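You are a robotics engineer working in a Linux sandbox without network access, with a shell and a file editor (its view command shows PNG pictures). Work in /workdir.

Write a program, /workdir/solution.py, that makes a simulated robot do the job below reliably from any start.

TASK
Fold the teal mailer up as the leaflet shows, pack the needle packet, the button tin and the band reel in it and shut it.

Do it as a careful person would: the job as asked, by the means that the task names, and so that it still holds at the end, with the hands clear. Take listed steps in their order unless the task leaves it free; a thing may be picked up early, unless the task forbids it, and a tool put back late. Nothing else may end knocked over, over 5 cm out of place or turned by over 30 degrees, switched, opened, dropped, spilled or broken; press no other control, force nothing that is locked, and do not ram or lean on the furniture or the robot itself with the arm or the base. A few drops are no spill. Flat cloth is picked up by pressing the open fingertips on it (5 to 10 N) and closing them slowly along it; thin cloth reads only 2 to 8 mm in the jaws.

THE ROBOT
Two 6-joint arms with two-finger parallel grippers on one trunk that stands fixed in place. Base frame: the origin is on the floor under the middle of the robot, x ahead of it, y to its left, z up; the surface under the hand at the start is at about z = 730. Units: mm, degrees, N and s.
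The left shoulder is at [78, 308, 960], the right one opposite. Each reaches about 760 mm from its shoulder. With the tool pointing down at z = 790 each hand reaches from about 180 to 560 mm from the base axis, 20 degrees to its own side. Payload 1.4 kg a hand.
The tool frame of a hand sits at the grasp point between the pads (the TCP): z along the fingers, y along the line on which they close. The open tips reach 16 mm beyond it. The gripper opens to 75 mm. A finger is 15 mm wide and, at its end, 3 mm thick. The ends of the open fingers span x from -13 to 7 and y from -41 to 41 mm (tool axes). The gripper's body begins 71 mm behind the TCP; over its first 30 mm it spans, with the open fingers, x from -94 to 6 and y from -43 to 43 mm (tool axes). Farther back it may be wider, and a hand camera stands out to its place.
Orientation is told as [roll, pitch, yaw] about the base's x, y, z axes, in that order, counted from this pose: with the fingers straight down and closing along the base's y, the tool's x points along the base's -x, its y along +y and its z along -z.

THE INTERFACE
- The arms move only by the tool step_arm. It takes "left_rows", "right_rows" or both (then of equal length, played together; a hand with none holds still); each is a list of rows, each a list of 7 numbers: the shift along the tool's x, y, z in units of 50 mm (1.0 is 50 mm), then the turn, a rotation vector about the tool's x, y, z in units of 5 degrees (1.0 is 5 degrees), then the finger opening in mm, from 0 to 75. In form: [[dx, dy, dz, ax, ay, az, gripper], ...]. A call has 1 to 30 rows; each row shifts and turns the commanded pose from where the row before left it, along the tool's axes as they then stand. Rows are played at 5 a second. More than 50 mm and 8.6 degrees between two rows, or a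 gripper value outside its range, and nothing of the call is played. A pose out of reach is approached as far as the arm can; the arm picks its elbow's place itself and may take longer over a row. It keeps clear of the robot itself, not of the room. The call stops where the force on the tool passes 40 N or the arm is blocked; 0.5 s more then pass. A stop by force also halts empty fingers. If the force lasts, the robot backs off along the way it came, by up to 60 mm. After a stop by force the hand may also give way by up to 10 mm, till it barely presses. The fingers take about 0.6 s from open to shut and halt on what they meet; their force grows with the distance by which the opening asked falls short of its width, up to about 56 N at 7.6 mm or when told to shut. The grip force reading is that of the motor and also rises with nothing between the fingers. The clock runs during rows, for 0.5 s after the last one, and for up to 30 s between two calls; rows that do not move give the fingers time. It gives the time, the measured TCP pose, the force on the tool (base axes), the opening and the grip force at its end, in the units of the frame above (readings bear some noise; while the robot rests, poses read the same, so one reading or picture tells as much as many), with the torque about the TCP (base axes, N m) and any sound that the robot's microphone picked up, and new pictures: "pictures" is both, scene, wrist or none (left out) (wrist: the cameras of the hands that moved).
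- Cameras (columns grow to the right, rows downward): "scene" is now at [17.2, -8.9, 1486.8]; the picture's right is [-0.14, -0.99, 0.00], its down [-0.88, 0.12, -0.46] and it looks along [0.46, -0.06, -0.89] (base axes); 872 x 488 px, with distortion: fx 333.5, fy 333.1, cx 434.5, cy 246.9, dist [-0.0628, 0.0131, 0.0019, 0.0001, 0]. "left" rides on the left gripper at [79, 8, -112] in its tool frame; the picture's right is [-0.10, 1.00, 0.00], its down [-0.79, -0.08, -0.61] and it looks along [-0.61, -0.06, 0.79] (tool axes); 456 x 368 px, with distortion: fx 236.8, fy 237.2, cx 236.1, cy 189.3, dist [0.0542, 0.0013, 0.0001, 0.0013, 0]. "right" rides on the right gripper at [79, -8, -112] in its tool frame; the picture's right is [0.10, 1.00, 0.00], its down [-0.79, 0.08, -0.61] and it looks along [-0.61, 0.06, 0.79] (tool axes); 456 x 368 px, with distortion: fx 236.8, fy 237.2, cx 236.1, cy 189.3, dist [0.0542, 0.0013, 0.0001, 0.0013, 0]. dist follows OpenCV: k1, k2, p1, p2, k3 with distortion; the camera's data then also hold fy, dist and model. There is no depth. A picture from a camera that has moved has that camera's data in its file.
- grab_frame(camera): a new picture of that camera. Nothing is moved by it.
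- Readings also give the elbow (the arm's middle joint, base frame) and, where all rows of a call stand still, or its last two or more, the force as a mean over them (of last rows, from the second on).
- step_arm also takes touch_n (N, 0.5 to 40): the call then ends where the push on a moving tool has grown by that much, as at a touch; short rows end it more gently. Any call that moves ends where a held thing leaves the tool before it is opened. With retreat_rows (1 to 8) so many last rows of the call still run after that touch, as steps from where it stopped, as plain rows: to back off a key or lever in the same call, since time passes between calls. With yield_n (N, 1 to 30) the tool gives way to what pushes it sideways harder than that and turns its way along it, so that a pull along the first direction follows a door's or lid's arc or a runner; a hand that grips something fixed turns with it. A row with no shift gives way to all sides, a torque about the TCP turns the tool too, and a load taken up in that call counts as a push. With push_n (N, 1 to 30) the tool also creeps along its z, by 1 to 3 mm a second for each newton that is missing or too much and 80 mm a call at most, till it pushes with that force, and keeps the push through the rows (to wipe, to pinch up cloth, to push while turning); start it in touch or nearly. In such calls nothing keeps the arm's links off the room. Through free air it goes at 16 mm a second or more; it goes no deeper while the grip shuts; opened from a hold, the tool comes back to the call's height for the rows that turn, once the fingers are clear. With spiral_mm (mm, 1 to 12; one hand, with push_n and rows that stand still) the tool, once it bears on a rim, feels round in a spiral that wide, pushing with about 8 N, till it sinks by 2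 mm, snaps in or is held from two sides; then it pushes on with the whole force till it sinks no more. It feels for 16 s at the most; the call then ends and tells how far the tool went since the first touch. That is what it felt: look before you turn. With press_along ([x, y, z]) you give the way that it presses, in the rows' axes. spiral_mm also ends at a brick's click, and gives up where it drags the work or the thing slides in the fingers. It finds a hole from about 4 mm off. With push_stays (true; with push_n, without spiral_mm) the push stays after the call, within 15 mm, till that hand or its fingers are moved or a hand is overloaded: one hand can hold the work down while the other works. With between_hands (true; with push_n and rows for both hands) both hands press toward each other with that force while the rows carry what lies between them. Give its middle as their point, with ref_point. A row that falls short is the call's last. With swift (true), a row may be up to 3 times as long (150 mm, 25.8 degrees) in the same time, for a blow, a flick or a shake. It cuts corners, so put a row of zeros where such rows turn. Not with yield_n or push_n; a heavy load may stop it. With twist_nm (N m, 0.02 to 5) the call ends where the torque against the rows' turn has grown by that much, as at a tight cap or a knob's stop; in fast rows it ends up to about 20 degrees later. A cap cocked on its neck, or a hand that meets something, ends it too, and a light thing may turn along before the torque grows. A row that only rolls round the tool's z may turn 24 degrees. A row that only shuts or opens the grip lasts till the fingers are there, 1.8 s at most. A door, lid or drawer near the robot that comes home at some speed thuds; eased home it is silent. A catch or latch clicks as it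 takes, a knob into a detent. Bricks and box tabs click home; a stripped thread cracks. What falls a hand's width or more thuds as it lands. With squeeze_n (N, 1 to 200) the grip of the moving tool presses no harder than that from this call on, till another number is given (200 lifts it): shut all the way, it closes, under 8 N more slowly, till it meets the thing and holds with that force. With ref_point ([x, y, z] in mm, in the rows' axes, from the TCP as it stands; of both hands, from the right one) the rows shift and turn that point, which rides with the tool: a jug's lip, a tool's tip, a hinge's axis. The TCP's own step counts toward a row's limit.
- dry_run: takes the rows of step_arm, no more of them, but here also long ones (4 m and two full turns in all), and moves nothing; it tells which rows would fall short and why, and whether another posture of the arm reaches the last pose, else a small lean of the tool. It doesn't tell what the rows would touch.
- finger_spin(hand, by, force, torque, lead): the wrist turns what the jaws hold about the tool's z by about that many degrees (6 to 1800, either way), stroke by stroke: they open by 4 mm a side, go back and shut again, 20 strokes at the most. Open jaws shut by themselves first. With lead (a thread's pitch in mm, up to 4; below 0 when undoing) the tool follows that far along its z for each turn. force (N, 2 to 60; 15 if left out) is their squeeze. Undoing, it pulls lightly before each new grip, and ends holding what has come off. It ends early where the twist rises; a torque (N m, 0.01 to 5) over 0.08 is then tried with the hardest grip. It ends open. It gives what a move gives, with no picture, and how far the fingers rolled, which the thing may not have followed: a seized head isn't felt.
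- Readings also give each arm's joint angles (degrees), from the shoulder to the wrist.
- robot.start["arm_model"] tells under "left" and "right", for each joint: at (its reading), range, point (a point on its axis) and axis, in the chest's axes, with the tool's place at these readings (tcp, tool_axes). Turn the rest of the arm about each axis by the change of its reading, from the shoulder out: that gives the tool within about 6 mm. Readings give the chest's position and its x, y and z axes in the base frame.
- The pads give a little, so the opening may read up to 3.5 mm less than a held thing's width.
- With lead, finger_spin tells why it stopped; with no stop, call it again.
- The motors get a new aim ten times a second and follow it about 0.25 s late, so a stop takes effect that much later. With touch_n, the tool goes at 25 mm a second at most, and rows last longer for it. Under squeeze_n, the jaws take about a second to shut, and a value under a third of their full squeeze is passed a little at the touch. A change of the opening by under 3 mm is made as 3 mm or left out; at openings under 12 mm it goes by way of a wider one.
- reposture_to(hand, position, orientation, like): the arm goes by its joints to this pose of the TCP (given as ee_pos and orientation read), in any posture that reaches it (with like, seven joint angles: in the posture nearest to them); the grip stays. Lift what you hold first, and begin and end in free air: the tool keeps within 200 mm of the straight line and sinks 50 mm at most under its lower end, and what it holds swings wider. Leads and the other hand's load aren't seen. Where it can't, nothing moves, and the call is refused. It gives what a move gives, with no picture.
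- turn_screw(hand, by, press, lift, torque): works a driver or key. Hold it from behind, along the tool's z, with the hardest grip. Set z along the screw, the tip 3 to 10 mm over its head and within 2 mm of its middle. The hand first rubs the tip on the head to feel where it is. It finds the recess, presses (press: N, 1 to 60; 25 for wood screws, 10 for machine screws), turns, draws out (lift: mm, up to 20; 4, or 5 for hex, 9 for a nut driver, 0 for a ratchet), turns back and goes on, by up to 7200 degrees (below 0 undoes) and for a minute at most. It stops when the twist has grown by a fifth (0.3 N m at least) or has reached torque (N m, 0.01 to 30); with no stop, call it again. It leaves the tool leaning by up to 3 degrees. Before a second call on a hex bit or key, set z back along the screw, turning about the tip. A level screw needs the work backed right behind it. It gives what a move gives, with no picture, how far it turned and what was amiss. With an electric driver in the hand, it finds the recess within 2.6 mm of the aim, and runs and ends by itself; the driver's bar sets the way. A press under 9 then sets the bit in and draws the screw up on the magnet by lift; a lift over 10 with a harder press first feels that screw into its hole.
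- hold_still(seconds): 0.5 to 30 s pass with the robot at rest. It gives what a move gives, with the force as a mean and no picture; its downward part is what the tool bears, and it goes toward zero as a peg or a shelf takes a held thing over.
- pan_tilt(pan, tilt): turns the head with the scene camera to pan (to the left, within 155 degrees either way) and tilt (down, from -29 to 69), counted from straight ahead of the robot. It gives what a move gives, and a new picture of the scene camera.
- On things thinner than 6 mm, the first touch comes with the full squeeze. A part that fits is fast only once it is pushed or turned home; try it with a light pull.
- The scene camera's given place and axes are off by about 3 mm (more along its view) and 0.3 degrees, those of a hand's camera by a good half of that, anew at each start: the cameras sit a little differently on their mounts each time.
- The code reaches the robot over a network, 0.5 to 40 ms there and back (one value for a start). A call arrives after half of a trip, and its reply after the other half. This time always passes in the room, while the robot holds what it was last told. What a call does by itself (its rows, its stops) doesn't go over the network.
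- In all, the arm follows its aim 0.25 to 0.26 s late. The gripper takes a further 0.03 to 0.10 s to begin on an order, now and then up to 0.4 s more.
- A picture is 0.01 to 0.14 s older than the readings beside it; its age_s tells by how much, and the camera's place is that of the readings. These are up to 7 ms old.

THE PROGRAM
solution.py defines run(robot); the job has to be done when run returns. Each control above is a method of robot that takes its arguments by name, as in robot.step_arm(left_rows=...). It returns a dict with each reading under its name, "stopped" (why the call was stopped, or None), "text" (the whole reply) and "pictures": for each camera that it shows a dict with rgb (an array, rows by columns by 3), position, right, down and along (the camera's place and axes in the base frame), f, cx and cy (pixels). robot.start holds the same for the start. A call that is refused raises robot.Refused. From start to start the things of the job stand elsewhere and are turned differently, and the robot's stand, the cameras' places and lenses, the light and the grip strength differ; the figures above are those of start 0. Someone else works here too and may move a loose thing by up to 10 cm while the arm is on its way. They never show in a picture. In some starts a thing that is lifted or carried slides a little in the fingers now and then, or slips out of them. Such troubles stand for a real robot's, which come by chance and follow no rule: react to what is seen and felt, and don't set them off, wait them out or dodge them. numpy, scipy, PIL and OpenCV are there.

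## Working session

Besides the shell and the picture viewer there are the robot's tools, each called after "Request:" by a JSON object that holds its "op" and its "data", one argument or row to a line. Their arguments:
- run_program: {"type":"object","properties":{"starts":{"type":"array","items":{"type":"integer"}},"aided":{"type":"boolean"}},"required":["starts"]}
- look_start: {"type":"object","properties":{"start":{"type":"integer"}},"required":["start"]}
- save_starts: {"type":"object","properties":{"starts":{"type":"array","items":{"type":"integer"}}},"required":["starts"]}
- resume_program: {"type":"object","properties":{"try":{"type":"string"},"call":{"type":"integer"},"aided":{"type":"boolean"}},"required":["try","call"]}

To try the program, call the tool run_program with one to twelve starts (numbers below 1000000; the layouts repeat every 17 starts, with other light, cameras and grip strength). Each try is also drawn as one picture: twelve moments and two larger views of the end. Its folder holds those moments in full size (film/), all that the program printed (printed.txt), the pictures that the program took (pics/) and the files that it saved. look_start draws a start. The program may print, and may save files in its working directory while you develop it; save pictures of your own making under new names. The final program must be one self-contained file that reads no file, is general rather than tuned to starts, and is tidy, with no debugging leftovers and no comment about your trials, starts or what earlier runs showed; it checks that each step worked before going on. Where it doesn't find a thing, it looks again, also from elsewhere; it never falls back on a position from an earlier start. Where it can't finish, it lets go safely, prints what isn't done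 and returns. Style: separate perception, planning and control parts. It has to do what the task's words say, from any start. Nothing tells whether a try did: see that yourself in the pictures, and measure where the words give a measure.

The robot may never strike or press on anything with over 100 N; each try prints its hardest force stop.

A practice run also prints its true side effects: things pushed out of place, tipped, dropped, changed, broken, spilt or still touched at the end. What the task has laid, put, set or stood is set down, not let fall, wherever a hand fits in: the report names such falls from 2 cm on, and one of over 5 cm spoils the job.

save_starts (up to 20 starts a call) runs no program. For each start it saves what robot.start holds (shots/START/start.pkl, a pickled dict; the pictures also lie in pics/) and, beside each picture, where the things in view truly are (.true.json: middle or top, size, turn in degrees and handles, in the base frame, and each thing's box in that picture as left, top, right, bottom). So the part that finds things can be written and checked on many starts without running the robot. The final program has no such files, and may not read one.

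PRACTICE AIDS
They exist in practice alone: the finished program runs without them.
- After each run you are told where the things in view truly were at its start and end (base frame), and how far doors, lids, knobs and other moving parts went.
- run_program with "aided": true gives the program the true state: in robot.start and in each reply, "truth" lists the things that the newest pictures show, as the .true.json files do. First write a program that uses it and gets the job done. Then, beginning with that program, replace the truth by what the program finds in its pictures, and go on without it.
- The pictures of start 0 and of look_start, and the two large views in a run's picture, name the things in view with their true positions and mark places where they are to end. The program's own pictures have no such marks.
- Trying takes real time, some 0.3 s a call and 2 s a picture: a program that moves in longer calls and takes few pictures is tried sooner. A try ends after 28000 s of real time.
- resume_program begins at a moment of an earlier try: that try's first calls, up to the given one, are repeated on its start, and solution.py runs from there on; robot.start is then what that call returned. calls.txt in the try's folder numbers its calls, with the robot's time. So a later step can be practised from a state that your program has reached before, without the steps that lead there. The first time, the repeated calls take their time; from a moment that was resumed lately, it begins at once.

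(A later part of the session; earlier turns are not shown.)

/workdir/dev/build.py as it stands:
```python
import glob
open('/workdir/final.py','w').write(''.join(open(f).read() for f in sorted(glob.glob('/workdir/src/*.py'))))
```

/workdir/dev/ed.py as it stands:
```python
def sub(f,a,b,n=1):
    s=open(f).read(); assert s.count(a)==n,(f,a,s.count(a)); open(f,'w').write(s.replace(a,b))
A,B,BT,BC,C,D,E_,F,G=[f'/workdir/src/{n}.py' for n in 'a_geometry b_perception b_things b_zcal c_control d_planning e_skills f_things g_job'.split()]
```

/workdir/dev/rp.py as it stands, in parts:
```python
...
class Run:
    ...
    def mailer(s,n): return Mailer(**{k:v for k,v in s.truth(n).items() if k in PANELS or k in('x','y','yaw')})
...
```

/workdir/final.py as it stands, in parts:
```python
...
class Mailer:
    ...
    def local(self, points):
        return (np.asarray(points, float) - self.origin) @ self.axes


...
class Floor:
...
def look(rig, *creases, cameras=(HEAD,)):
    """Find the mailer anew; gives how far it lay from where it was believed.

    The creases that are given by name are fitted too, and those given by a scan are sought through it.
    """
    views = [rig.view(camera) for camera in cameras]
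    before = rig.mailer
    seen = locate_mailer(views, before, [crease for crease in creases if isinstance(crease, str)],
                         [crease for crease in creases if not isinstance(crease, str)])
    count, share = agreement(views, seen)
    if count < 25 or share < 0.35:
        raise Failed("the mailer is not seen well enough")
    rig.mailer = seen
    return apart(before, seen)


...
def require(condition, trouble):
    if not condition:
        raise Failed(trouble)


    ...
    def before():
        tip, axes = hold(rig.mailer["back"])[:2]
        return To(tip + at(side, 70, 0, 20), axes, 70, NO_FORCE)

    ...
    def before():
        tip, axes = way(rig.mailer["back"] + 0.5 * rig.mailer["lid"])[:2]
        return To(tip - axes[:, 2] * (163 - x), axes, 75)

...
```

```bash
cd /workdir; cat src/d_planning.py; cat src/c_control.py
```

```text
# ----------------------------------------------------------------------------- planning

# Between which distances ahead of the robot the arms reach well for each kind of work on the box.
REACH = {"front wall": (427, 447), "front ears": (402, 418), "sides": (381, 401), "tuck": (374, 386), "lid": (363, 398)}


def work_pose(work):
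    return Mailer(x=float(np.mean(REACH[work])), yaw=-90.0)


def well_placed(mailer, work):
    return REACH[work][0] <= mailer["x"] <= REACH[work][1] and apart(mailer, work_pose(work).but(x=mailer["x"])) < 26


def astray(mailer):
    """Whether the box stands so far off that the hands cannot work round it as usual."""
    return not 340 < mailer["x"] < 480 or abs(mailer["y"]) > 50 or abs(wrap(mailer.yaw + 90)) > 14


def in_room(mailer, way):
    """A waypoint that is given in the mailer's frame, in the room's."""
    return way._replace(tip=ROOM.local(mailer.world(way.tip)), axes=ROOM.axes.T @ mailer.axes @ way.axes)


def home(side):
    return To(at(side, 400, 340, 230), aim(side, 0, 10), 75, NO_FORCE)


def radial(side, point):
    """Heading, in the room's frame, and distance of a base-frame point from this side's shoulder."""
    ahead, inward = point[0] - 60, 300 + side * point[1]
    return np.degrees(np.arctan2(inward, ahead)), np.hypot(ahead, inward)


def body_clearance(centres, radii):
    """Distance of an arm's spheres from the robot's own platform, shoulders and mast."""
    x, y, z = centres.T
    platform = np.hypot(np.maximum(x - PLATFORM_EDGE, 0), np.maximum(z - PLATFORM_TOP, 0)) - radii
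    shoulder = np.where(z < 1010, np.hypot(x - 60, np.abs(y) - 300) - radii - 60, np.inf)[:-4]
    return min(platform.min(), shoulder.min(), (np.hypot(x, y) - radii - 40).min())


def leaflet_clearance(centres, radii, foot):
    return (foot - 15 + 0.3 * (centres[:, 2] - TABLE) - centres[:, 0] - radii).min()


def mailer_clearance(centres, radii, mailer):
    """Distance of an arm's spheres from the nearest of the mailer's panels."""
    gaps = []
    for (R, t), outline in zip(panel_frames(mailer.folds).values(), OUTLINES):
        points = (mailer.local(centres) - t) @ R
        edges, offsets = (np.roll(outline, -1, 0) - outline)[:, :2], points[:, None, :2] - outline[:, :2]
        along = ((offsets * edges).sum(2) / (edges ** 2).sum(1)).clip(0, 1)
        sides = edges[:, 0] * offsets[..., 1] - edges[:, 1] * offsets[..., 0]
        outside = (sides > 0).any(1) & (sides < 0).any(1)
        beside = np.linalg.norm(offsets - along[..., None] * edges, axis=2).min(1) * outside
        gaps.append((np.hypot(beside, points[:, 2]) - radii).min())
    return min(gaps) - HALF_CARD


def risk(rig, side, path):
    """How much a flight along these waypoints (room's frame) comes too near the mailer or the robot's body."""
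    try:
        spheres = [rig.arms[side].errors.spheres(q, opening) for q, opening, *_ in rig.steps(side, path, 0, ROOM, 15.0, True)]
    except Failed:
        return np.inf
    return sum(max(0, 15 - min(mailer_clearance(*s, rig.mailer), body_clearance(*s) + 10)) ** 2 for s in spheres)


def route(rig, side, way):
    """Waypoints in the room's frame for a flight to `way`: direct, or with the detour that keeps clearest of the mailer."""
    def detours(end):
        x, y, z = end.tip
        outside = side * max(side * x, side * ROOM.local(rig.mailer.origin)[0] + 215)
        return [To(np.array(tip), end.axes) for tip in ((outside, y, max(z, 90)), (outside, y - 40, z + 50), (x, y, z + 110))]

    if risk(rig, side, [way]) == 0:
        return [way]
    here = To(*rig.tip(side, goal=True, frame=ROOM))
    return min([[way]] + [[via, way] for end in (here, way) for via in detours(end)], key=functools.partial(risk, rig, side))


def posture(rig, side, way, clearance=10):
    """The joint angles for a waypoint if the arm takes it with ease, else None."""
    arm, R = rig.arms[side], ROOM.axes @ way.axes
    try:
        q = arm.reach(ROOM.world(way.tip) - R[:, 2] * TIP, R)
    except Failed:
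        return None
    easy = arm.chain.margin(q) > 8 and q[2] > 20 and body_clearance(*arm.errors.spheres(q, way.opening)) > clearance
    return q if easy else None


def survey_poses(rig, side, foot, count, seed):
    """Flights to poses from which the hand's camera sees the blank, in postures as unlike as may be."""
    arm, target, found = rig.arms[side], ROOM.local(rig.mailer.world([0, 50, 0])), []

    def free(q, height):
        centres, radii = arm.errors.spheres(q, 75)
        return (leaflet_clearance(centres, radii, foot) > 15 and (centres[:, 2] - radii).min() > TABLE + height
                and body_clearance(centres, radii) > 8 and (side * centres[:, 1]).max() < 190)

    def direct(a, b):
        return all(free(q, 30) for q in np.linspace(a, b, 9)[1:-1])

    rest = posture(rig, side, home(side))
    low, high = [-20, 0, -95, -70, -70, 210], [125, 62, 135, 70, 70, 330]
    for heading, tilt, roll, dx, dy, distance in np.random.default_rng(seed).uniform(low, high, (700, 6)):
        axes = aim(side, heading, tilt, roll)
        along = axes @ [-0.61, 0, 0.79]
        way = To(target + [dx, dy, 0] - along * distance + axes @ [-79, 0, 128], axes, 75)
        q = posture(rig, side, way) if along[2] < -0.5 and 45 < way.tip[2] < 210 else None
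        if q is not None and free(q, 42) and direct(rest, q):
            found.append((q, way))
    scale, chosen = np.array([1.5, 1.5, 1, 1.5, 1.5, 0.5]), []
    for _ in range(min(count, len(found))):
        others = [q for q, _ in chosen] or [np.mean([q for q, _ in found], 0)]
        chosen.append(max(found, key=lambda option: min(norm((option[0] - q) * scale) for q in others)))
    chosen.sort(key=lambda option: option[0][5])
    return [[way] if direct(before, q) else [home(side), way]
            for before, (q, way) in zip([rest] + [q for q, _ in chosen], chosen)]


def search_poses(mailer):
    """Hands and poses in the room's frame from which to look over the table and into the box, if that stands."""
    over_box = [(side, To(ROOM.local(mailer.world(at(side, 60, -22, 115))), rot(X * 17) @ aim(side, 90, 5))) for side in SIDES]
    over_table = [(side, To(at(side, 310, ahead, 150), aim(side, heading, 5)))
                  for side in SIDES for ahead, heading in ((330, 40), (430, 0), (300, -50))]
    return over_table + over_box * int(mailer["front"] > 45)


def between(a, b, share):
    """The mailer's pose on its way from a to b."""
    x, y, _ = a.origin + share * (b.origin - a.origin)
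    return a.but(x=x, y=y, yaw=a.yaw + share * wrap(b.yaw - a.yaw))


def apart(a, b):
    """About how far the mailer's outer parts lie from each other in two poses."""
    return norm(a.origin - b.origin) + 2.5 * abs(wrap(a.yaw - b.yaw))


def front_hold(side, tilt, back_off=0.0):
    """The fingers astride the front wall, or on their way to it."""
    return To(at(side, 35, -55, 26) + at(side, 35, -1, 70) * back_off, aim(side, 90, tilt), 40)


def plan_fetch(rig, goal):
    """The hand and its tilt with which to take the box by its front wall and slide it to the goal; or None."""
    def clearance(option):
        side, gaps = option[0], [4.0]
        for share, back_off in ((0, 1), (0, 0), (0.5, 0), (1, 0)):
            pose = between(rig.mailer, goal, share)
            q = posture(rig, side, in_room(pose, front_hold(*option, back_off)), 0)
            if q is None:
                return -np.inf
            gaps.append(mailer_clearance(*rig.arms[side].errors.spheres(q, 40), pose))
        return min(gaps)

    best = max(((side, tilt) for tilt in (32, 20, 14, 8) for side in SIDES), key=clearance)
    return best if clearance(best) > -8 else None


NEAREST_PRESS = 295.0    # nearer to the robot than this, the table may end
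DRAG_POINTS = [(0, -90), (0, 0), (0, 85), (0, 245)] + [(side * x, y) for side in SIDES for x, y in
                                                        ((185, 0), (120, 0), (55, -85), (55, 85), (55, 180))]


def plan_drag(rig, goal, foot):
    """For each hand the flat point that it presses and its axes, to slide the blank to the goal; or None."""
    poses = [between(rig.mailer, goal, share) for share in (0, 0.5, 1)]
    options = {side: [] for side in SIDES}
    for side, point, swing in itertools.product(SIDES, DRAG_POINTS, (0, 55, -40)):
        spots = [pose.world([*point, 3]) for pose in poses]
        heading, distance = radial(side, spots[1])
        axes = aim(side, heading + swing, np.interp(distance, [400, 620], [18, 45]))
        if min(spot[0] for spot in spots) < NEAREST_PRESS or (swing and distance > 480):
            continue
        joints = [posture(rig, side, To(ROOM.local(spot + Z * up), axes, 0), 32)
                  for spot, up in zip(spots + spots[::2], (0, 0, 0, 50, 50))]
        if all(q is not None for q in joints):
            spheres = [rig.arms[side].errors.spheres(q, 0) for q in joints[:3]]
            if min(leaflet_clearance(*s, foot) for s in spheres) > 0:
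                options[side].append((np.array([*point, 3.0]), axes, spheres, 0.4 * abs(swing) + 0.7 * max(0, distance - 420)))

    def merit(pair):
        (a, _, spheres_a, cost_a), (b, _, spheres_b, cost_b) = pair
        gap = min((np.linalg.norm(ca[:, None] - cb, axis=2) - ra[:, None] - rb).min()
                  for (ca, ra), (cb, rb) in zip(spheres_a, spheres_b))
        return min(norm(a - b), 320) - cost_a - cost_b if gap > 30 and norm(a - b) > 140 else -np.inf

    best = max(itertools.product(*options.values()), key=merit, default=None)
    return None if best is None or merit(best) == -np.inf else {side: o[:2] for side, o in zip(SIDES, best)}


class Floor:
    """The part of the table that has to be free of things: a map of the distance from it."""

    CELL = 5.0

    def __init__(self, polygons):
        self.grid = table_grid(self.CELL)
        free = np.ones(self.grid[0].shape, np.uint8)
        for polygon in polygons:
            cv2.fillConvexPoly(free, self.cells(polygon)[:, ::-1].copy(), 0)
        self.distance = cv2.distanceTransform(free, cv2.DIST_L2, 5) * self.CELL

    def cells(self, points):
        return ((np.asarray(points)[..., :2] - [self.grid[0][0, 0], self.grid[1][0, 0]]) / self.CELL).round().astype(np.int32)

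    def room(self, point):
        return self.distance[tuple(np.clip(self.cells(point), 0, np.array(self.distance.shape) - 1))]


def swept(mailer, goal):
    """Base-frame outlines of the flat blank on its way to the goal."""
    return [between(mailer, goal, share).world(outline) for share in np.linspace(0, 1, 12) for outline in OUTLINES]


WORK_ZONE = [np.array([(150, -245), (640, -245), (640, 245), (150, 245)]),
             np.array([(385, -330), (480, -330), (480, 330), (385, 330)])]
BOX_ZONE = [np.array([(150, -150), (640, -150), (640, 150), (150, 150)])]


def grasp_headings(thing, side):
    """Headings in the room's frame with which the jaws can take the thing, the easiest first."""
    heading, _ = radial(side, thing.place)
    if thing.kind == "packet":
        heading += wrap(side * thing.yaw - heading, 180)
        return [heading, wrap(heading + 180)]
    return [heading + turn for turn in (0, 30, -30, 60, -60, 90)]


HOVER = 100.0    # from this height the hand comes down on a thing


def grip_height(axes):
    """How high over its floor the fingers' end takes a thing."""
    return 3 + 6 * abs(axes[2, 0])


def can_handle(rig, side, place, axes, others, margin=10):
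    """Whether the open hand can go down to this place, clear of the other things and by this margin of the box."""
    joints = [posture(rig, side, To(ROOM.local(place) + Z * up, axes, 75)) for up in (5, HOVER)]
    if any(q is None for q in joints):
        return False
    (centres, radii), above = (rig.arms[side].errors.spheres(q, 75) for q in joints)
    if rig.mailer["back"] > 45 and min(mailer_clearance(centres, radii, rig.mailer), mailer_clearance(*above, rig.mailer)) < margin:
        return False
    low = centres[:, 2] - radii < TABLE + THING_HEIGHT + 4
    return all((np.linalg.norm((centres - other.place)[low, :2], axis=1) - radii[low]).min() > other.radius
               for other in others)


def plan_grasp(rig, thing, others, tilts=(10, 20, -10, 33, -22, 45), sides=SIDES):
    """The hand, heading and tilt with which to take the thing, or None."""
    for side in sorted(sides, key=lambda side: side * thing.place[1]):
        for margin, tilt, heading in itertools.product((10, -5), tilts, grasp_headings(thing, side)):
            if can_handle(rig, side, thing.place, aim(side, heading, tilt), others, margin):
                return side, heading, tilt
    return None


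PACKING_TILT = {"packet": 31, "disc": 10}
SLOT_PITCH = 45.0


def in_the_way(thing):
    """Whether a thing, given in the mailer's frame, lies where a disc or a wing of the lid has to go."""
    if thing.kind == "packet":
        return abs(thing.place[0]) + 0.6 * abs(wrap(thing.yaw - 90, 180)) > 13
    return abs(thing.place[0]) > SLOT_PITCH + 8


def fingers_fit(thing):
    """Whether the fingers find room round a thing in the box, which is given in the mailer's frame."""
    if thing.kind == "packet":
        return abs(thing.place[0]) < 45 and abs(wrap(thing.yaw - 90, 180)) < 25
    return -9 < thing.place[1] < 22


def plan_packing(rig, thing, others, free_slots):
    """The hand, heading and tilt with which the thing can go into the box, and its slot there; or None.

    The packet lies across the middle (slot 0) with a disc on either side of it.
    """
    for side in sorted(SIDES, key=lambda side: side * thing.place[1]):
        if thing.kind == "packet":
            slot, tilts = 0, (PACKING_TILT["packet"],)
        else:
            slot, tilts = (side, (PACKING_TILT["disc"], 18, 0, -10)) if side in free_slots else (-side, (25,))
        grasp = plan_grasp(rig, thing, others, tilts, (side,))
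        if grasp:
            return (*grasp, slot)
    return None


def plan_parking(rig, side, thing, tilt, others, floor):
    """A free place out of the way where this hand can set the thing down, and the heading for it; or None."""
    widest = max([330.0] + [-side * other.place[1] for other in (thing, *others) if abs(other.place[1]) < 430])
    places = [np.array([x, -side * y, TABLE]) for x in range(315, 570, 15) for y in np.arange(widest, 200, -15)]
    places = [p for p in places if floor.room(p) > thing.radius + 12
              and all(norm(p - other.place) > thing.radius + other.radius + 35 for other in others)]
    for place in sorted(places, key=lambda p: 0.15 * norm(p - thing.place) - min(floor.room(p), 65)):
        for swing in (0, 30):
            heading = radial(side, place)[0] + swing
            if all(can_handle(rig, side, place, aim(side, heading, t), others) for t in (tilt, PACKING_TILT[thing.kind])):
                return place, heading
    return None


def plan_pull(rig, thing, others):
    """The hand, its axes and its way, with which to rake in a thing that lies too far off for the jaws; or None."""
    side = RIGHT if thing.place[1] < 0 else LEFT
    heading, _ = radial(side, thing.place)
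    outward = rot(Z * side * heading) @ X
    for tilt in (10, 20, 35, 50):
        behind = thing.place + outward * (thing.extent(outward) + 16 + THING_HEIGHT * np.tan(np.radians(tilt)))
        places, axes = (behind, behind - outward * 100), aim(side, heading, tilt)
        if all(can_handle(rig, side, place, axes, others) for place in places):
            return side, axes, places
    return None


def plan_carry(rig, side, places, headings, tilt, others):
    """Waypoints in the room's frame from one place to another, low over the table: straight, or bent round the box."""
    (start, end), shares = ROOM.local(places), np.linspace(0, 1, 7)

    def path(corner):
        track = [(1 - u) ** 2 * start + 2 * u * (1 - u) * corner + u ** 2 * end for u in shares]
        crowded = any(norm(ROOM.local(other.place) - spot) < 115 for other in others for spot in track)
        return [To(spot + Z * (36 if crowded else 22), aim(side, np.interp(u, [0, 1], headings), tilt))
                for spot, u in zip(track, shares)]

    corners = [(start + end) / 2] + [at(side, max(side * start[0], 290), end[1] - short, 0) for short in (0, 50)]
    return min(map(path, corners), key=functools.partial(risk, rig, side))


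# ------------------------------------------------------------------------------ control

To = collections.namedtuple("To", "tip axes opening force", defaults=(None,) * 4)
To.__doc__ = "A waypoint: a fingertip's place, the tool's axes, the opening and the push.  What is left out stays."
PAUSE = To()

STIFFNESS = np.array([80.0, 80, 80, 10, 10, 10])    # N m per radian of each joint's servo
FRICTION = np.array([0.17, 0.66, 0.35, 0.2, 0.3, 0.3])    # degrees by which a moving motor trails
BACKLASH = np.array([0.13, 0, 0, 0, 0, 0])
FLEX = 0.08    # a link gives by this share of its servo's give
TRIM_LIMIT = np.array([2.0, 2, 2, 8, 8, 8])
EMPTY_GAP = 0.5    # shut fingers that read less hold nothing


class Arm:
    """One arm: where its joints stand, and what it was last told."""

    def __init__(self, start, side):
        self.side, self.name, self.chain = side, NAME[side], Chain(start, side)
        self.errors = ArmErrors(self.chain)
        self.opening, self.loaded, self.pinching = 75.0, False, False
        self.read(start)
        self.restart()

    def read(self, reply):
        roll, pitch, yaw = reply[self.name + "_orientation"]
        axes = rot(Z * yaw) @ rot(Y * pitch) @ rot(X * roll) @ FINGERS_DOWN
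        self.motors = self.chain.solve(np.array(reply[self.name + "_ee_pos"], float), axes,
                                       np.array(reply[self.name + "_joint angles"], float)[JOINTS])[0]
        self.gap = float(reply[self.name + "_opening"])

    def restart(self):
        """The robot's command starts afresh from about where the arm stands."""
        self.goal, self.command, self.adrift = self.motors, self.motors, True
        self.slide, self.trim, self.force = np.zeros(6), np.zeros(6), NO_FORCE

    @property
    def give(self):
        """Degrees by which a load holds each motor off its command."""
        return self.command - self.motors - FRICTION * self.slide

    @property
    def joints(self):
        return self.motors - BACKLASH * self.slide - FLEX * self.give

    def finger(self, finger, opening=None):
        """The end of one finger (+1, -1), or the point between both (0), in tool axes."""
        return np.array([0.0, finger * ((self.opening if opening is None else opening) / 2 + 1), TIP])

    def reach(self, p, R, seed=None):
        """The joint angles at which the TCP truly has this pose; at a joint's limit the tool may lean a little."""
        q, axes = seed, R
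        for _ in range(5):
            q, error = self.errors.joints_for(p, axes, q)
            if error > 1 or norm(rot_vector(R.T @ axes)) > 15:
                break
            if self.chain.margin(q) > 1.5:
                return q
            q = q.clip(*(self.chain.range + [2.5, -2.5]).T)
            axes = self.errors.tool_pose(q)[1]
        raise Failed(f"the {self.name} hand cannot reach {np.round(p)}")

    def leverage(self, q, lever):
        """Joint torques in N m per newton at a point that lies `lever` from the TCP."""
        p, _, points, axes = self.chain.links(q)
        return np.cross(axes, p + lever - points) / 1000

    def row(self, q, opening, force, lever):
        """The step_arm row that brings the soft joints to q while the point at `lever` exerts the force."""
        self.slide = np.clip(self.slide + (q - self.goal) / 0.15, -1, 1)
        give = (1 + FLEX) * np.degrees(self.leverage(q, lever) @ force / STIFFNESS)
        command = q + self.trim + (FRICTION + BACKLASH) * self.slide + give
        p, R = self.chain.pose(self.command)
        while True:
            p_next, R_next = self.chain.pose(command)
            shift, turn = R.T @ (p_next - p), rot_vector(R.T @ R_next)
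            if norm(shift) < 49 and norm(turn) < 8.4:
                break
            command = self.command + 0.9 * (command - self.command)
        self.goal, self.command, self.opening, self.force = q, command, opening, force
        self.pinching = self.pinching and opening == 0
        return [float(v) for v in (*(shift / 50), *(turn / 5), opening)]


class Rig:
    """Both arms and the cameras.  Waypoints count in the mailer's frame unless another is named."""

    def __init__(self, robot):
        self.robot = robot
        self.arms = {side: Arm(robot.start, side) for side in SIDES}
        self.calibration = Calibration({side: arm.chain for side, arm in self.arms.items()})
        self.mailer = Mailer(x=400.0, yaw=-90.0)
        self.clicks = 0

    def calibrate(self, calibration):
        self.calibration = calibration
        for side, arm in self.arms.items():
            arm.errors = calibration.arms[side]

    def anchor(self, *sides):
        """In free air, tell an arm its pose outright if a call that ended early has left its command in doubt."""
        for arm in (self.arms[side] for side in sides if self.arms[side].adrift):
            p, R = arm.chain.pose(arm.command)
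            R = R @ FINGERS_DOWN
            turns = np.degrees([np.arctan2(R[2, 1], R[2, 2]), -np.arcsin(R[2, 0]), np.arctan2(R[1, 0], R[0, 0])])
            self.take(self.robot.reposture_to(hand=arm.name, position=p.tolist(), orientation=turns.tolist(),
                                              like=np.insert(arm.command, 2, 0).tolist()))
            arm.adrift = False

    def turn_head(self, pan):
        self.take(self.robot.pan_tilt(pan=pan, tilt=62))

    def view(self, camera=HEAD):
        """A new picture, with its camera's true pose and with the arms masked."""
        picture = self.robot.grab_frame(camera=NAME[camera])["pictures"][NAME[camera]]
        position, axes = told_pose(picture)
        if camera == HEAD:
            shot = Shot(HEAD, None, (position, axes))
        else:
            p, R = self.arms[camera].chain.pose(self.arms[camera].motors)
            shot = Shot(camera, self.arms[camera].joints, (R.T @ (position - p), R.T @ axes))
        view = View(picture, *self.calibration.camera_pose(shot))
        view.shot = shot
        if camera == HEAD:
            view.hide_hull(PLATFORM_HULL)
        for side, arm in self.arms.items():
            view.hide_gripper(*arm.errors.tool_pose(arm.joints), arm.gap)
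            if side != camera:
                centres, radii = arm.errors.spheres(arm.joints, arm.gap)
                view.hide(centres[FINGER_SPHERES:], radii[FINGER_SPHERES:] + 7)
        return view

    def tip(self, side, finger=0, goal=False, frame=None):
        """Where a fingertip is (or is meant to be), and the tool's axes."""
        arm, frame = self.arms[side], frame or self.mailer
        p, R = arm.errors.tool_pose(arm.goal if goal else arm.joints)
        return frame.local(p + R @ arm.finger(finger)), frame.axes.T @ R

    def push(self, side, finger=0):
        """The force that a fingertip exerts, from how far the motors trail their command."""
        arm = self.arms[side]
        leverage = arm.leverage(arm.joints, arm.errors.tool_pose(arm.joints)[1] @ arm.finger(finger))
        torque = np.radians(arm.give) * STIFFNESS
        weight = 1 / (np.radians(FRICTION + 0.15) * STIFFNESS)
        return np.linalg.lstsq(leverage * weight[:, None], torque * weight, rcond=None)[0] @ self.mailer.axes

    def steps(self, side, path, finger, frame, step, by_joints):
        """The path cut into rows: (joints, opening, force, lever) each."""
        arm = self.arms[side]
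        tip, axes = self.tip(side, finger, True, frame)
        now, q, rows = To(tip, axes, arm.opening, arm.force @ frame.axes), arm.goal, []
        for way in path:
            moves = way.tip is not None or way.axes is not None or (finger and way.opening is not None)
            way = To(*[old if new is None else np.asarray(new, float) for old, new in zip(now, way)])
            turn = rot_vector(now.axes.T @ way.axes)
            count = max(1, norm(way.tip - now.tip) / step, norm(turn) / 6.5, norm(way.force - now.force) / 1.5,
                        abs(way.opening - now.opening) / 15 * abs(finger))
            if by_joints:
                R = frame.axes @ way.axes
                q_from, q_to = q, arm.reach(frame.world(way.tip) - R @ arm.finger(finger, way.opening), R)
                count = max(count, np.abs(q_to - q_from).max() / 4.5)
            for u in np.linspace(0, 1, int(np.ceil(count - 1e-3)) + 1)[1:]:
                opening = float(now.opening + (way.opening - now.opening) * (u if finger else 1))
                R = frame.axes @ now.axes @ rot(turn * u)
                lever = R @ arm.finger(finger, opening)
                if by_joints:
                    q = q_from + (q_to - q_from) * u
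                elif moves:
                    q = arm.reach(frame.world(now.tip + (way.tip - now.tip) * u) - lever, R, q)
                rows.append((q, opening, frame.axes @ (now.force + (way.force - now.force) * u), lever))
            now = way
        return rows

    def move(self, paths, fingers=None, frame=None, step=20.0, by_joints=False, trim=None, **options):
        """Play paths (side: waypoints) together.

        `fingers` tells which fingertip the waypoints mean.  `trim` is the share of the present
        joint error to add to the command from now on; without it, earlier trim fades out.
        """
        plan = {side: self.steps(side, path, (fingers or {}).get(side, 0), frame or self.mailer, step, by_joints)
                for side, path in paths.items()}
        count = max(map(len, plan.values()))
        trims = {}
        for side, rows in plan.items():
            arm = self.arms[side]
            rows += rows[-1:] * (count - len(rows))
            final = np.zeros(6) if trim is None else arm.trim + trim * (arm.goal - arm.joints)
            trims[side] = np.linspace(arm.trim, final.clip(-TRIM_LIMIT, TRIM_LIMIT), count + 1)[1:]
        return self.play(plan, trims, options)

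    def play(self, plan, trims, options, tries=3):
        count = len(next(iter(plan.values())))
        for first in range(0, count, 30):
            rows, told = collections.defaultdict(list), collections.defaultdict(list)
            for (side, steps), index in itertools.product(plan.items(), range(first, min(count, first + 30))):
                arm = self.arms[side]
                arm.trim = trims[side][index]
                rows[arm.name + "_rows"].append(arm.row(*steps[index]))
                told[arm].append((arm.goal, arm.command, arm.force))
            reply = self.take(self.robot.step_arm(**rows, **options))
            if reply["stopped"]:
                return self.after_stop(reply["stopped"], plan, options, first, tries)
            short = re.search(r"(left|right) hand[^\n]*?row (\d+)", "\n".join(
                f"{key} {value}" for key, value in reply.items() if key.startswith(("left hand", "right hand"))))
            if short:
                for arm, states in told.items():
                    arm.goal, arm.command, arm.force, arm.adrift = *states[int(short[2]) - 1], True
                raise Failed(f"the {short[1]} hand fell short")
            self.check_pinches()

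    def check_pinches(self):
        for arm in self.arms.values():
            if arm.pinching and arm.gap < EMPTY_GAP:
                raise Failed(f"the card slipped out of the {arm.name} hand")

    def after_stop(self, reason, plan, options, first, tries):
        """A grip that slid along the card ends a call too: then go on from there.  Other stops fail."""
        resting = {side: (arm.goal, arm.opening, arm.force, arm.errors.tool_pose(arm.goal)[1] @ arm.finger(0))
                   for side, arm in self.arms.items() if side not in plan}
        for arm in self.arms.values():
            arm.restart()
        if "left the tool" not in reason or not tries or any(arm.loaded for arm in self.arms.values()):
            raise Failed(reason)
        self.check_pinches()
        apart = sum(np.array([norm(step[0] - self.arms[side].joints) for step in steps[first:first + 30]])
                    for side, steps in plan.items())
        first += int(apart.argmin())
        plan = {side: steps[first:first + 1] * 2 + steps[first:] for side, steps in plan.items()}
        count = len(next(iter(plan.values())))
        plan.update({side: [step] * count for side, step in resting.items()})
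        return self.play(plan, {side: np.zeros((count, 6)) for side in plan}, options, tries - 1)

    def go(self, side, *path, finger=0, **options):
        return self.move({side: path}, {side: finger}, **options)

    def fly(self, side, *path, **options):
        """Go through free air, by the joints."""
        return self.go(side, *path, step=35.0, by_joints=True, **options)

    def wait(self, seconds):
        return self.take(self.robot.hold_still(seconds=seconds))

    def take(self, reply):
        for arm in self.arms.values():
            arm.read(reply)
        self.clicks += str(reply.get("heard", "")).count("click")
        return reply
```

```bash
cd /workdir; cat dev/harness.py dev/mk.sh dev/stub.py dev/stub2.py dev/ed.py; grep -n "^==" runs/093_start317/out.txt
```

```text
"""dev only: runs the job with logging, truth comparison and stage snapshots"""
import sys,pickle,traceback,builtins,time,copy,importlib.util,os; sys.path.insert(0,'/workdir')
import numpy as np
np.set_printoptions(precision=1,suppress=True,linewidth=200)
import final as F
_f=[None]
def Pr(*a):
    if _f[0] is None: _f[0]=open('out.txt','w')
    builtins.print(*a,file=_f[0],flush=True)
TN={'front wall':'front','back wall':'back','lid':'lid','tuck flap':'tuck'}
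for h in('left','right'):
    for a,b in {'front ear':'front ear','back ear':'back ear','outer wall':'outer','wall top':'top','inner wall':'inner','lid wing':'wing'}.items(): TN[f'{h} {a}']=f'{h} {b}'
short=lambda n:''.join(w[0] for w in n.split()) if ' ' in n else n[0].upper()
def truth(r):
    v={}
    for t in r.get('truth',[]):
        n=t['name']
        if n=='teal mailer': v.update(x=t['centre'][0],y=t['centre'][1],yaw=t['yaw'],tilt=t['tilt'])
        elif n.startswith('teal mailer ') and n[12:] in TN: v[TN[n[12:]]]=ANG(t)
        elif n in('needle packet','button tin','band reel'): v[n]=(np.array(t['centre']),t['yaw'],t['tilt'])
    return v
def ANG(t): return t.get('now',0)
FAULTS=[]; WATCH=set(); SHOW=['back','front','lid','tuck','left wing','right wing']
class Tap:
    def __init__(s,robot,n=0): s.rb=robot; s.start=robot.start; s.Refused=robot.Refused; s.log=[]; s.n=n; s.rig=None; s.true={}; s.t=0
    def __getattr__(s,name):
        def call(**k):
            watch=name=='step_arm' and any(f.name in WATCH for f in traceback.extract_stack())
            if watch: k['pictures']='scene'
            if name=='step_arm' and FAULTS:
                src=' '.join(f'{f.name}:{f.line}' for f in traceback.extract_stack() if f.filename.endswith('final.py'))
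                for F_ in FAULTS:
                    if all(w in src for w in F_[0].split('&')):
                        F_[1]-=1
                        if F_[1]==0:
                            h=[x for x in('left','right') if s.rig.arms[-1 if x=='left' else 1].opening<1 and (x+'_rows' in k)!=('other' in F_ or 'hold' in F_)][0]; up=[[0,0,-.7,0,0,0,0]]*2*('high' in F_)
                            out=[[0,0,-.6,0,0,0,30]]*2*s.rig.arms[-1 if h=='left' else 1].pinching; s.rb.step_arm(**{h+'_rows':up+[[0]*7]*len(up)+[[0]*6+[30 if out else 75]]*8+out}); s.rb.step_arm(**{h+'_rows':[[0]*6+[0]]*4+[[0,0,.7,0,0,0,0]]*len(up)}); s.n+=2; Pr(f'#{s.n} FAULT',F_[0],h)
                            A=s.rig.arms[-1 if h=='left' else 1]
                            if out:
                                dz=-60*A.chain.pose(A.motors)[1][:,2]
                                for nm in('goal','command'):
                                    p_,R_=A.chain.pose(getattr(A,nm)); setattr(A,nm,A.chain.solve(p_+dz,R_,getattr(A,nm))[0])
            r=getattr(s.rb,name)(**k); s.n+=1; s.t=r.get('time',s.t); s.true.update(truth(r))
            fr=[f for f in traceback.extract_stack()[:-1] if f.filename.endswith('final.py') and f.name not in('play','move','go','fly','view','<listcomp>','attempt','run','take','wait')]
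            s.log.append(dict(n=s.n,call=name,r={a:b for a,b in r.items() if a!='text'},where=' '.join(f'{f.name}:{f.lineno}' for f in fr[-3:]),mailer=s.rig and s.rig.mailer.values))
            if watch:
                t=s.true; s.log[-1]['true']=dict(t)
                Pr(f"#{s.n} t={s.t:.0f} true ({t['x']:.0f},{t['y']:.0f},{t['yaw']:.0f}) tilt {t['tilt']:.0f}",' '.join(f"{short(n)}={t.get(n,np.nan):.0f}" for n in SHOW))
            if r.get('stopped'): Pr(f'#{s.n} STOP',r['stopped'],s.log[-1]['where'])
            for a in r:
                if a=='heard' or ' hand' in a: Pr(f'#{s.n} NOTE',a,r[a])
            return r
        return call
def instrument(tap,verbose):
    look=F.look
    def look2(rig,*c,**k):
        try: return look(rig,*c,**k)
        finally:
            m=rig.mailer; t=tap.true; c=[k for x in c for k in([x] if isinstance(x,str) else x[0])]; who=traceback.extract_stack()[-2].name
            d=f"d({m['x']-t['x']:.0f},{m['y']-t['y']:.0f},{F.wrap(m.yaw-t['yaw']):.0f})" if 'x' in t else ''
            if who=='take_stock': d+=' things '+' '.join(f"{n.split()[1]}{m.local(t[n][0]).round()}" for n in('needle packet','button tin','band reel') if n in t)
            Pr(f"#{tap.n} {who} ({m['x']:.0f},{m['y']:.0f},{m.yaw:.0f}) {d}",' '.join(f"{short(n)}={m[n]:.0f}/{t.get(n,np.nan):.0f}" for n in F.PANELS if n in c or abs(m[n]-t.get(n,m[n]))>(11 if n[-3:] in('top','ner') else 7)))
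    F.look=look2
    mv=F.Rig.move
    def move(s,paths,fingers=None,*a,**k):
        r=mv(s,paths,fingers,*a,**k); info={}
        for h in paths:
            f=(fingers or {}).get(h,0); p=s.tip(h,f)[0]; info[h]=(p,p-s.tip(h,f,True)[0],s.push(h,f),s.arms[h].gap)
        tap.log[-1]['info']=info
        return r
    F.Rig.move=move
    def pr(*a): Pr(f'#{tap.n} >>>',*a); builtins.print(*a)
    F.print=pr
def runner(first=0,last=99,prev=None,extra=None,verbose=0,tries=None):
    """prev: run folder whose snapshot before stage `first` is resumed"""
    def run(robot):
        tap=Tap(robot); instrument(tap,verbose); snaps={}
        if prev:
            snaps=pickle.load(open(f'/workdir/runs/{prev}/snaps.pkl','rb')); tap.n,blob=snaps[first]; job=pickle.loads(blob); job.rig.robot=tap; snaps={k:v for k,v in snaps.items() if k<=first}; fresh=F.Job(F.Rig(tap)); job.__dict__={**fresh.__dict__,**job.__dict__}; job.rig.__dict__={**fresh.rig.__dict__,**job.rig.__dict__}
        else: job=F.Job(F.Rig(tap))
        tap.rig=job.rig
        def snap(i):
            job.rig.robot=None; keep=job.sightings
            if i>1: job.sightings=[]
            snaps[i]=(tap.n,pickle.dumps(job)); job.rig.robot=tap; job.sightings=keep
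        try:
            for i,(name,stage) in enumerate(job.stages()):
                if first<=i<=last:
                    snap(i); Pr(f'== {i} {name} from #{tap.n} t={tap.t:.0f}'); F.attempt(job.rig,stage,*([tries] if tries else [])); snap(i+1)
            if extra: extra(job,tap)
            if last>=14:
                tap.hold_still(seconds=30); tap.grab_frame(camera='scene'); Pr('after 30 s', ' '.join(f"{short(n)}={tap.true.get(n,np.nan):.0f}" for n in SHOW))
            Pr(f'== end #{tap.n} t={tap.t:.0f}')
        except Exception: Pr(traceback.format_exc()[-500:])
        finally:
            pickle.dump(dict(start=tap.start,log=tap.log),open('log.pkl','wb')); pickle.dump(snaps,open('snaps.pkl','wb'))
    return run
#!/bin/bash
# mk.sh first last [prev] [tries] [watched functions]
cd /workdir; python3 dev/build.py
cat > solution.py <<F
import sys; sys.path.insert(0,'/workdir/dev')
from harness import *
WATCH.update('$5'.split())
run=runner($1,$2,prev=${3:-None},tries=${4:-None})
F
python3 -c "import solution" && echo built
import sys,os; sys.path.insert(0,'/workdir/dev'); sys.path.insert(0,'/workdir')
from lib import *
import json
class Stub:
    """kinematics only: checks rows and reach before a real try"""
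    stub=1
    class Refused(Exception): pass
    def __init__(s,start):
        s.start=start; s.r={k:v for k,v in start.items() if k!='pictures'}; s.r['pictures']={}
        s.c={h:(np.array(start[h+'_ee_pos']),Rof(start[h+'_orientation'])) for h in('left','right')}; s.n=0
    def step_arm(s,**k):
        r=dict(s.r); s.n+=1; r['text']=''
        for h in s.c:
            p,R=s.c[h]
            for w in k.get(h+'_rows',[]):
                w=np.array(w)
                if np.linalg.norm(w[:3])>1 or np.linalg.norm(w[3:6])*5>8.6 or not 0<=w[6]<=75: raise s.Refused(f'call {s.n} {h} {w}')
                p=p+R@w[:3]*50; R=R@rv2R(w[3:6]*5); r[h+'_opening']=w[6]
            s.c[h]=(p,R); r[h+'_ee_pos']=list(p); r[h+'_orientation']=list(rpy(R))
        s.r=r; return r
    def grab_frame(s,**k): return s.r
    hold_still=grab_frame
if __name__=='__main__':
    a=sys.argv[1]
    if ':' in a:
        run,n=a.split(':'); import glob; run=glob.glob(f'/workdir/runs/{run}*')[-1]; L=pickle.load(open(run+'/log.pkl','rb'))
        e=[e for e in L['log'] if e['n']==int(n)][0]; st={**e.get('state',{}),**e['r']}
    else:
        st=pickle.load(open(f'/workdir/shots/{int(a)%17}/start.pkl','rb')); st['truth']=json.load(open(f'/workdir/shots/{int(a)%17}/pics/000_scene.true.json'))['things']
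    os.makedirs('/tmp/stub',exist_ok=True); os.chdir('/tmp/stub')
    import solution; solution.run(Stub(st))
    for l in open('out.txt'):
        if not l.startswith(('#','      ')): print(l.rstrip()[:150])
        elif l.startswith('#'): last=l
    print('last',last)
"""dry run of the whole job on ideal arms, with clearance warnings:  stub2.py first last start..."""
import sys,os,pickle,json,glob,traceback; sys.path.insert(0,'/workdir/dev'); sys.path.insert(0,'/workdir')
import final as F
from final import *
from scipy.spatial.transform import Rotation as Rot
np.set_printoptions(precision=0,suppress=True,linewidth=200)
class Stub:
    class Refused(Exception): pass
    def __init__(s,start):
        s.start=start; s.r=dict(start); s.n=0; s.t=0; s.arms={h:Arm(start,h) for h in SIDES}; s.rig=None
    def step_arm(s,**k):
        r=dict(s.r); s.n+=1
        for h,a in s.arms.items():
            rows=k.get(a.name+'_rows',[])
            for w in rows:
                if norm(w[:3])>1 or norm(w[3:6])*5>8.6 or not 0<=w[6]<=75: raise s.Refused(f'call {s.n} {w}')
                r[a.name+'_opening']=max(w[6],2.1)
            q=s.rig.arms[h].goal+BACKLASH*s.rig.arms[h].slide; q=q+FLEX*(s.rig.arms[h].command-q); p,R=a.chain.pose(q)
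            r[a.name+'_ee_pos']=list(p); r[a.name+'_orientation']=list(Rot.from_matrix(R@FINGERS_DOWN).as_euler('xyz',degrees=True)); r[a.name+'_joint angles']=np.insert(q,2,0)
        r['heard']='click, click'; s.t+=.5+.2*max(len(k.get(h+'_rows',[])) for h in('left','right')); r['time']=s.t; s.r=r; return r
    def grab_frame(s,**k): s.n+=1; return s.r
    hold_still=pan_tilt=reposture_to=grab_frame
def panel_gap(m,C,r):
    out={}; L=m.local(C)
    for (n,(R,t)),o in zip(panel_frames(m.folds).items(),OUTLINES):
        P=(L-t)@R; a=o[:,:2]; b=np.roll(a,-1,0); e=b-a; d=P[:,None,:2]-a; u=((d*e).sum(2)/(e*e).sum(1)).clip(0,1); dist=np.linalg.norm(d-u[...,None]*e,axis=2).min(1)
        c=e[:,0]*d[...,1]-e[:,1]*d[...,0]; dist[(c>0).all(1)|(c<0).all(1)]=0; out[n]=(np.hypot(dist,P[:,2])-r-1.5)
    return out
SEEN={}; W=[None]; LOW=[]; ALL=int(os.environ.get('ALL',0))
def where(): return ' '.join(f'{f.name}:{f.lineno}' for f in [f for f in traceback.extract_stack() if f.filename.endswith('final.py') and f.name not in('play','move','go','fly','<listcomp>','attempt')][-2:])
mv=Rig.move; pl=Rig.play
def move(s,*a,**k): s.free=k.get('by_joints'); return mv(s,*a,**k)
def play(s,plan,*a):
    N=len(next(iter(plan.values()))); worst={}; job=W[0]
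    def note(k,v,lim,i):
        if v<min(lim,worst.get(k,(999,))[0]): worst[k]=(round(v),f'{i}/{N}')
    for i in range(N) if W[1] else []:
        S={h:a_.errors.spheres(*(plan[h][i][:2] if h in plan else (a_.goal,a_.opening))) for h,a_ in s.arms.items()}
        note('arms',(np.linalg.norm(S[1][0][:,None]-S[-1][0],axis=2)-S[1][1][:,None]-S[-1][1]).min(),12,i)
        for h in plan:
            C,r=S[h]; n=NAME[h][0]+':'; note(n+'body',body_clearance(C,r),3,i); note(n+'leaflet',leaflet_clearance(C,r,job.foot),-5,i); note(n+'joint',s.arms[h].chain.margin(plan[h][i][0]),5,i)
            note(n+'table',(C[4:,2]-r[4:]).min()-730,1,i)
            if not any(x in where() for x in('pick_up','park','pack','drag','carry','set_down')):
                low=C[:,2]-r<752
                if W[2]>1: LOW.append(np.c_[C[low,:2],r[low]])
                for t in job.things: note(n+t.kind,min(np.linalg.norm(C[low,:2]-t.place[:2],axis=1)-r[low],default=99)-t.radius,5,i)
            if s.free or ALL:
                k0=0 if s.free else 6
                for p,v in panel_gap(s.mailer,C[k0:],r[k0:]).items(): note(n+p,v.min(),8 if s.free else 3,i)
    if worst:
        e=SEEN.setdefault(where(),{})
        for k,v in worst.items():
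            if v[0]<e.get(k,(999,))[0]: e[k]=(*v,W[3])
    return pl(s,plan,*a)
Rig.move=move; Rig.play=play; Rig.view=lambda s,c=0:None
OUT={('back',0,25):16,('back',0,50):27,('back',0,100):80,('front',0,20):5,('front',0,70):46,('left outer',0,42):25,('right outer',0,42):25}
class CH(list): key=None
_an=F.angles
def angles(*k):
    c=CH(_an(*k)); c.key=k; return c
F.angles=angles
def look(rig,*c,cameras=()):
    who=traceback.extract_stack()[-2].name; ch={}
    for x in c:
        if getattr(x,'key',None) in OUT: ch[x.key[0]]=OUT[x.key]
    if who=='finish_back_wall' and not ch: ch={'back':86,'left back ear':-15,'right back ear':-15}
    if who=='raise_front_wall' and len(c)>1 and len(c[1][0])>1: ch={'front':89,'left front ear':-25,'right front ear':-25,'back':79}
    rig.mailer=rig.mailer.but(ch)
    return 0
_pack=F.pack
def pack(rig,thing,others,plan):
    _pack(rig,thing,others,plan); j=W[0]; j.all=[t for t in j.all if t is not thing]+[Thing(thing.kind,rig.mailer.world([plan[3]*45,0,0]),0)]
F.pack=pack
_park=F.park
def park(rig,thing,*a):
    new=_park(rig,thing,*a); j=W[0]
    if new: j.all=[new if t is thing else t for t in j.all]
    return new
F.park=park
F.look=look; F.check_grip=lambda *a:None
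def seek(rig,kind,near,*a,**k): return min([t for t in W[0].things if t.kind==kind],key=lambda t:norm(t.place-near))
F.seek=seek; Job.find_things=lambda s:setattr(s,'things',[t for t in s.all if not any(norm(s.rig.mailer.world(o.place)-t.place)<20 for o in s.packed)])
def calibrate(s,count):
    for side in SIDES:
        for way in survey_poses(s.rig,side,s.foot,count,len(s.blanks)): s.rig.fly(side,*way,PAUSE,frame=ROOM)
        go_home(s.rig,side)
    s.blanks.append(0)
Job.calibrate=calibrate; Job.find_blank=lambda s:None
if os.path.exists('/workdir/dev/stub_more.py'): exec(open('/workdir/dev/stub_more.py').read())
FOOT=[695,707,703,659,631,719,700,700,599,635,750,747,650,763,695,755,719]
if __name__=='__main__':
    first,last=int(sys.argv[1]),int(sys.argv[2])
    for st in map(int,sys.argv[3:]):
        s=Stub(pickle.load(open(f'/workdir/shots/{st}/start.pkl','rb'))); job=Job(Rig(s)); s.rig=job.rig
        T=json.load(open(glob.glob(f'/workdir/shots/{st}/**/*scene.true.json',recursive=True)[0])); T=T if isinstance(T,list) else T['things']; T={t['name']:t for t in T}
        m=T['teal mailer']; job.rig.mailer=Mailer(x=m['centre'][0],y=m['centre'][1],yaw=m['yaw']); job.foot=FOOT[st]
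        job.things=[Thing('packet' if n[0]=='n' else 'disc',np.r_[T[n]['centre'][:2],730],T[n]['yaw']) for n in('needle packet','band reel','button tin') if n in T]
        job.all=list(job.things)
        for i,(name,stage) in enumerate(job.stages()[:last+1]):
            W[:]=[job,i>=first,i,st]
            try: stage()
            except Failed as e: print(st,name,'FAILED',e,where(),' '.join(f'{f.name}:{f.lineno}' for f in traceback.extract_tb(e.__traceback__)[1:-3])); break
        print(st,s.n,round(s.t),end='; ')
    print()
    for k,v in SEEN.items(): print(k,' '.join(f'{a}={b[0]}@{b[1]}s{b[2]}' for a,b in v.items()))
    if LOW: pickle.dump(np.vstack(LOW),open('/tmp/low.pkl','wb'))
def sub(f,a,b,n=1):
    s=open(f).read(); assert s.count(a)==n,(f,a,s.count(a)); open(f,'w').write(s.replace(a,b))
A,B,BT,BC,C,D,E_,F,G=[f'/workdir/src/{n}.py' for n in 'a_geometry b_perception b_things b_zcal c_control d_planning e_skills f_things g_job'.split()]
1:== 0 find the mailer and calibrate the arms from #0 t=0
2:== 1 put the blank in place from #43 t=88
12:== 2 fold the back wall up from #112 t=227
20:== 3 fold the front wall up from #157 t=324
28:== 4 fold the left front ear in from #209 t=418
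33:== 5 fold the right front ear in from #240 t=473
38:== 6 fold the left back ear in from #270 t=525
45:== 7 fold the right back ear in from #308 t=588
50:== 8 roll the left side wall over from #336 t=637
57:== 9 roll the right side wall over from #370 t=693
66:== 10 pack the needle packet, the button tin and the band reel from #410 t=761
74:== 11 fold the tuck flap from #482 t=886
84:== 12 fold the left wing from #510 t=930
103:== 13 fold the right wing from #538 t=978
122:== 14 shut the lid from #566 t=1027
130:== end #610 t=1141
```

```bash
cd /workdir/dev; python3 - <<'E'
from ed import *
sub(E_,'''    before = rig.mailer
    look(rig, "lid", "tuck")
    require(side * before.local(rig.mailer.origin)[0] > -10, "the hand has pushed the box away")''','''    untouched = rig.mailer
    look(rig, "lid", "tuck")
    require(side * untouched.local(rig.mailer.origin)[0] > -10, "the hand has pushed the box away")''')
E
cd /workdir; python3 dev/build.py; diff dev/solution_092.py final.py; python3 dev/stub2.py 0 14 8 3
```

```text
1088a1089,1098
> def astray(mailer):
>     """Whether the box stands so far off that the hands cannot work round it as usual."""
>     return not 340 < mailer["x"] < 480 or abs(mailer["y"]) > 50 or abs(wrap(mailer.yaw + 90)) > 14
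> 
> 
> def in_room(mailer, way):
>     """A waypoint that is given in the mailer's frame, in the room's."""
>     return way._replace(tip=ROOM.local(mailer.world(way.tip)), axes=ROOM.axes.T @ mailer.axes @ way.axes)
> 
> 
1206a1217,1237
> def front_hold(side, tilt, back_off=0.0):
>     """The fingers astride the front wall, or on their way to it."""
>     return To(at(side, 35, -55, 26) + at(side, 35, -1, 70) * back_off, aim(side, 90, tilt), 40)
> 
> 
> def plan_fetch(rig, goal):
>     """The hand and its tilt with which to take the box by its front wall and slide it to the goal; or None."""
>     def clearance(option):
>         side, gaps = option[0], [4.0]
>         for share, back_off in ((0, 1), (0, 0), (0.5, 0), (1, 0)):
>             pose = between(rig.mailer, goal, share)
>             q = posture(rig, side, in_room(pose, front_hold(*option, back_off)), 0)
>             if q is None:
>                 return -np.inf
>             gaps.append(mailer_clearance(*rig.arms[side].errors.spheres(q, 40), pose))
>         return min(gaps)
> 
>     best = max(((side, tilt) for tilt in (32, 20, 14, 8) for side in SIDES), key=clearance)
>     return best if clearance(best) > -8 else None
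> 
> 
1665,1666c1696,1717
<     stand_by(rig)
<     look(rig, *creases, cameras=(HEAD, LEFT, RIGHT))
---
>     """Look at the box from three sides.  If it is open and has strayed far, fetch it back first."""
>     def strayed():
>         return astray(rig.mailer) and rig.mailer["lid"] < 30
> 
>     for _ in range(3):
>         if strayed():
>             fetch_back(rig)
>         stand_by(rig)
>         look(rig, *creases, cameras=(HEAD, LEFT, RIGHT))
>         if not strayed():
>             return
>     raise Failed("the box does not come back to its place")
> 
> 
> def fetch_back(rig):
>     go_home(rig)
>     look(rig)
>     plan = plan_fetch(rig, work_pose("sides"))
>     require(plan, "the box is out of reach")
>     side, tilt = plan
>     rig.fly(side, *route(rig, side, in_room(rig.mailer, front_hold(side, tilt, 1.5))), frame=ROOM)
>     let_go_of_card(rig, side, *hold_front_wall(rig, side, "sides", tilt))
1669,1671c1720,1725
< def hold_front_wall(rig, side, work):
<     """Pinch the front wall, slide the mailer to its place for this work and press it down there."""
<     spot, axes = at(side, 35, -55, 26), aim(side, 90, 32)
---
> def hold_front_wall(rig, side, work, tilt=32):
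>     """Pinch the front wall, slide the mailer to its place for this work and press it down there.
> 
>     Like the other holds, it gives the opening and the way with which to let go.
>     """
>     (spot, axes, *_), above = front_hold(side, tilt), front_hold(side, tilt, 1)
1673c1727
<     approach(rig, side, lambda: To(spot + lean + at(side, 35, -1, 70), axes, 40))
---
>     approach(rig, side, lambda: above._replace(tip=above.tip + lean))
1681c1735
<     return at(side, 35, -3, 70)
---
>     return 40, at(side, 35, -3, 70)
1698,1699c1752,1753
<     look(rig, "back")
<     return -way(back).axes[:, 2] * (163 - x)
---
>     require(look(rig, "back") < 30, "the hand has pushed the box away")
>     return 42, -way(back).axes[:, 2] * (163 - x)
1826c1880,1882
<     """Pinch the side edge of the tuck flap and press down."""
---
>     """Pinch the side edge of the tuck flap and press down.  Over a folded wing the lower finger has little room."""
>     opening = 30 if rig.mailer[part(side, "wing")] > 45 else 46
> 
1829c1885
<         return To(tip - axes[:, 2] * 70, axes, 50)
---
>         return To(tip - axes[:, 2] * 70, axes, opening)
1835c1891,1894
<     return -rig.tip(side, goal=True)[1][:, 2] * 75
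---
>     untouched = rig.mailer
>     look(rig, "lid", "tuck")
>     require(side * untouched.local(rig.mailer.origin)[0] > -10, "the hand has pushed the box away")
>     return opening, -rig.tip(side, goal=True)[1][:, 2] * 75
2250c2309
<             way_out = hold_front_wall(rig, side, work)
---
>             release = hold_front_wall(rig, side, work)
2253c2312
<             let_go_of_card(rig, side, 36, way_out)
---
>             let_go_of_card(rig, side, *release)
2265c2324
<             way_out = grip(rig, side)
---
>             release = grip(rig, side)
2267c2326
<             let_go_of_card(rig, side, 42, way_out)
---
>             let_go_of_card(rig, side, *release)
8 435 886; 3 418 859; 
take_by_tuck:1610 approach:1452 l:left wing=4@10/22s3
<lambda>:2335 fold_ear:1773 l:leaflet=-17@6/7s8 r:leaflet=-17@6/7s8
<lambda>:2335 fold_ear:1775 l:leaflet=-10@0/2s8 r:leaflet=-10@0/2s8
fold_till:2325 fold_tuck:1908 r:joint=2@1/2s8
fold_till:2325 fold_tuck:1911 r:joint=4@0/9s8
```

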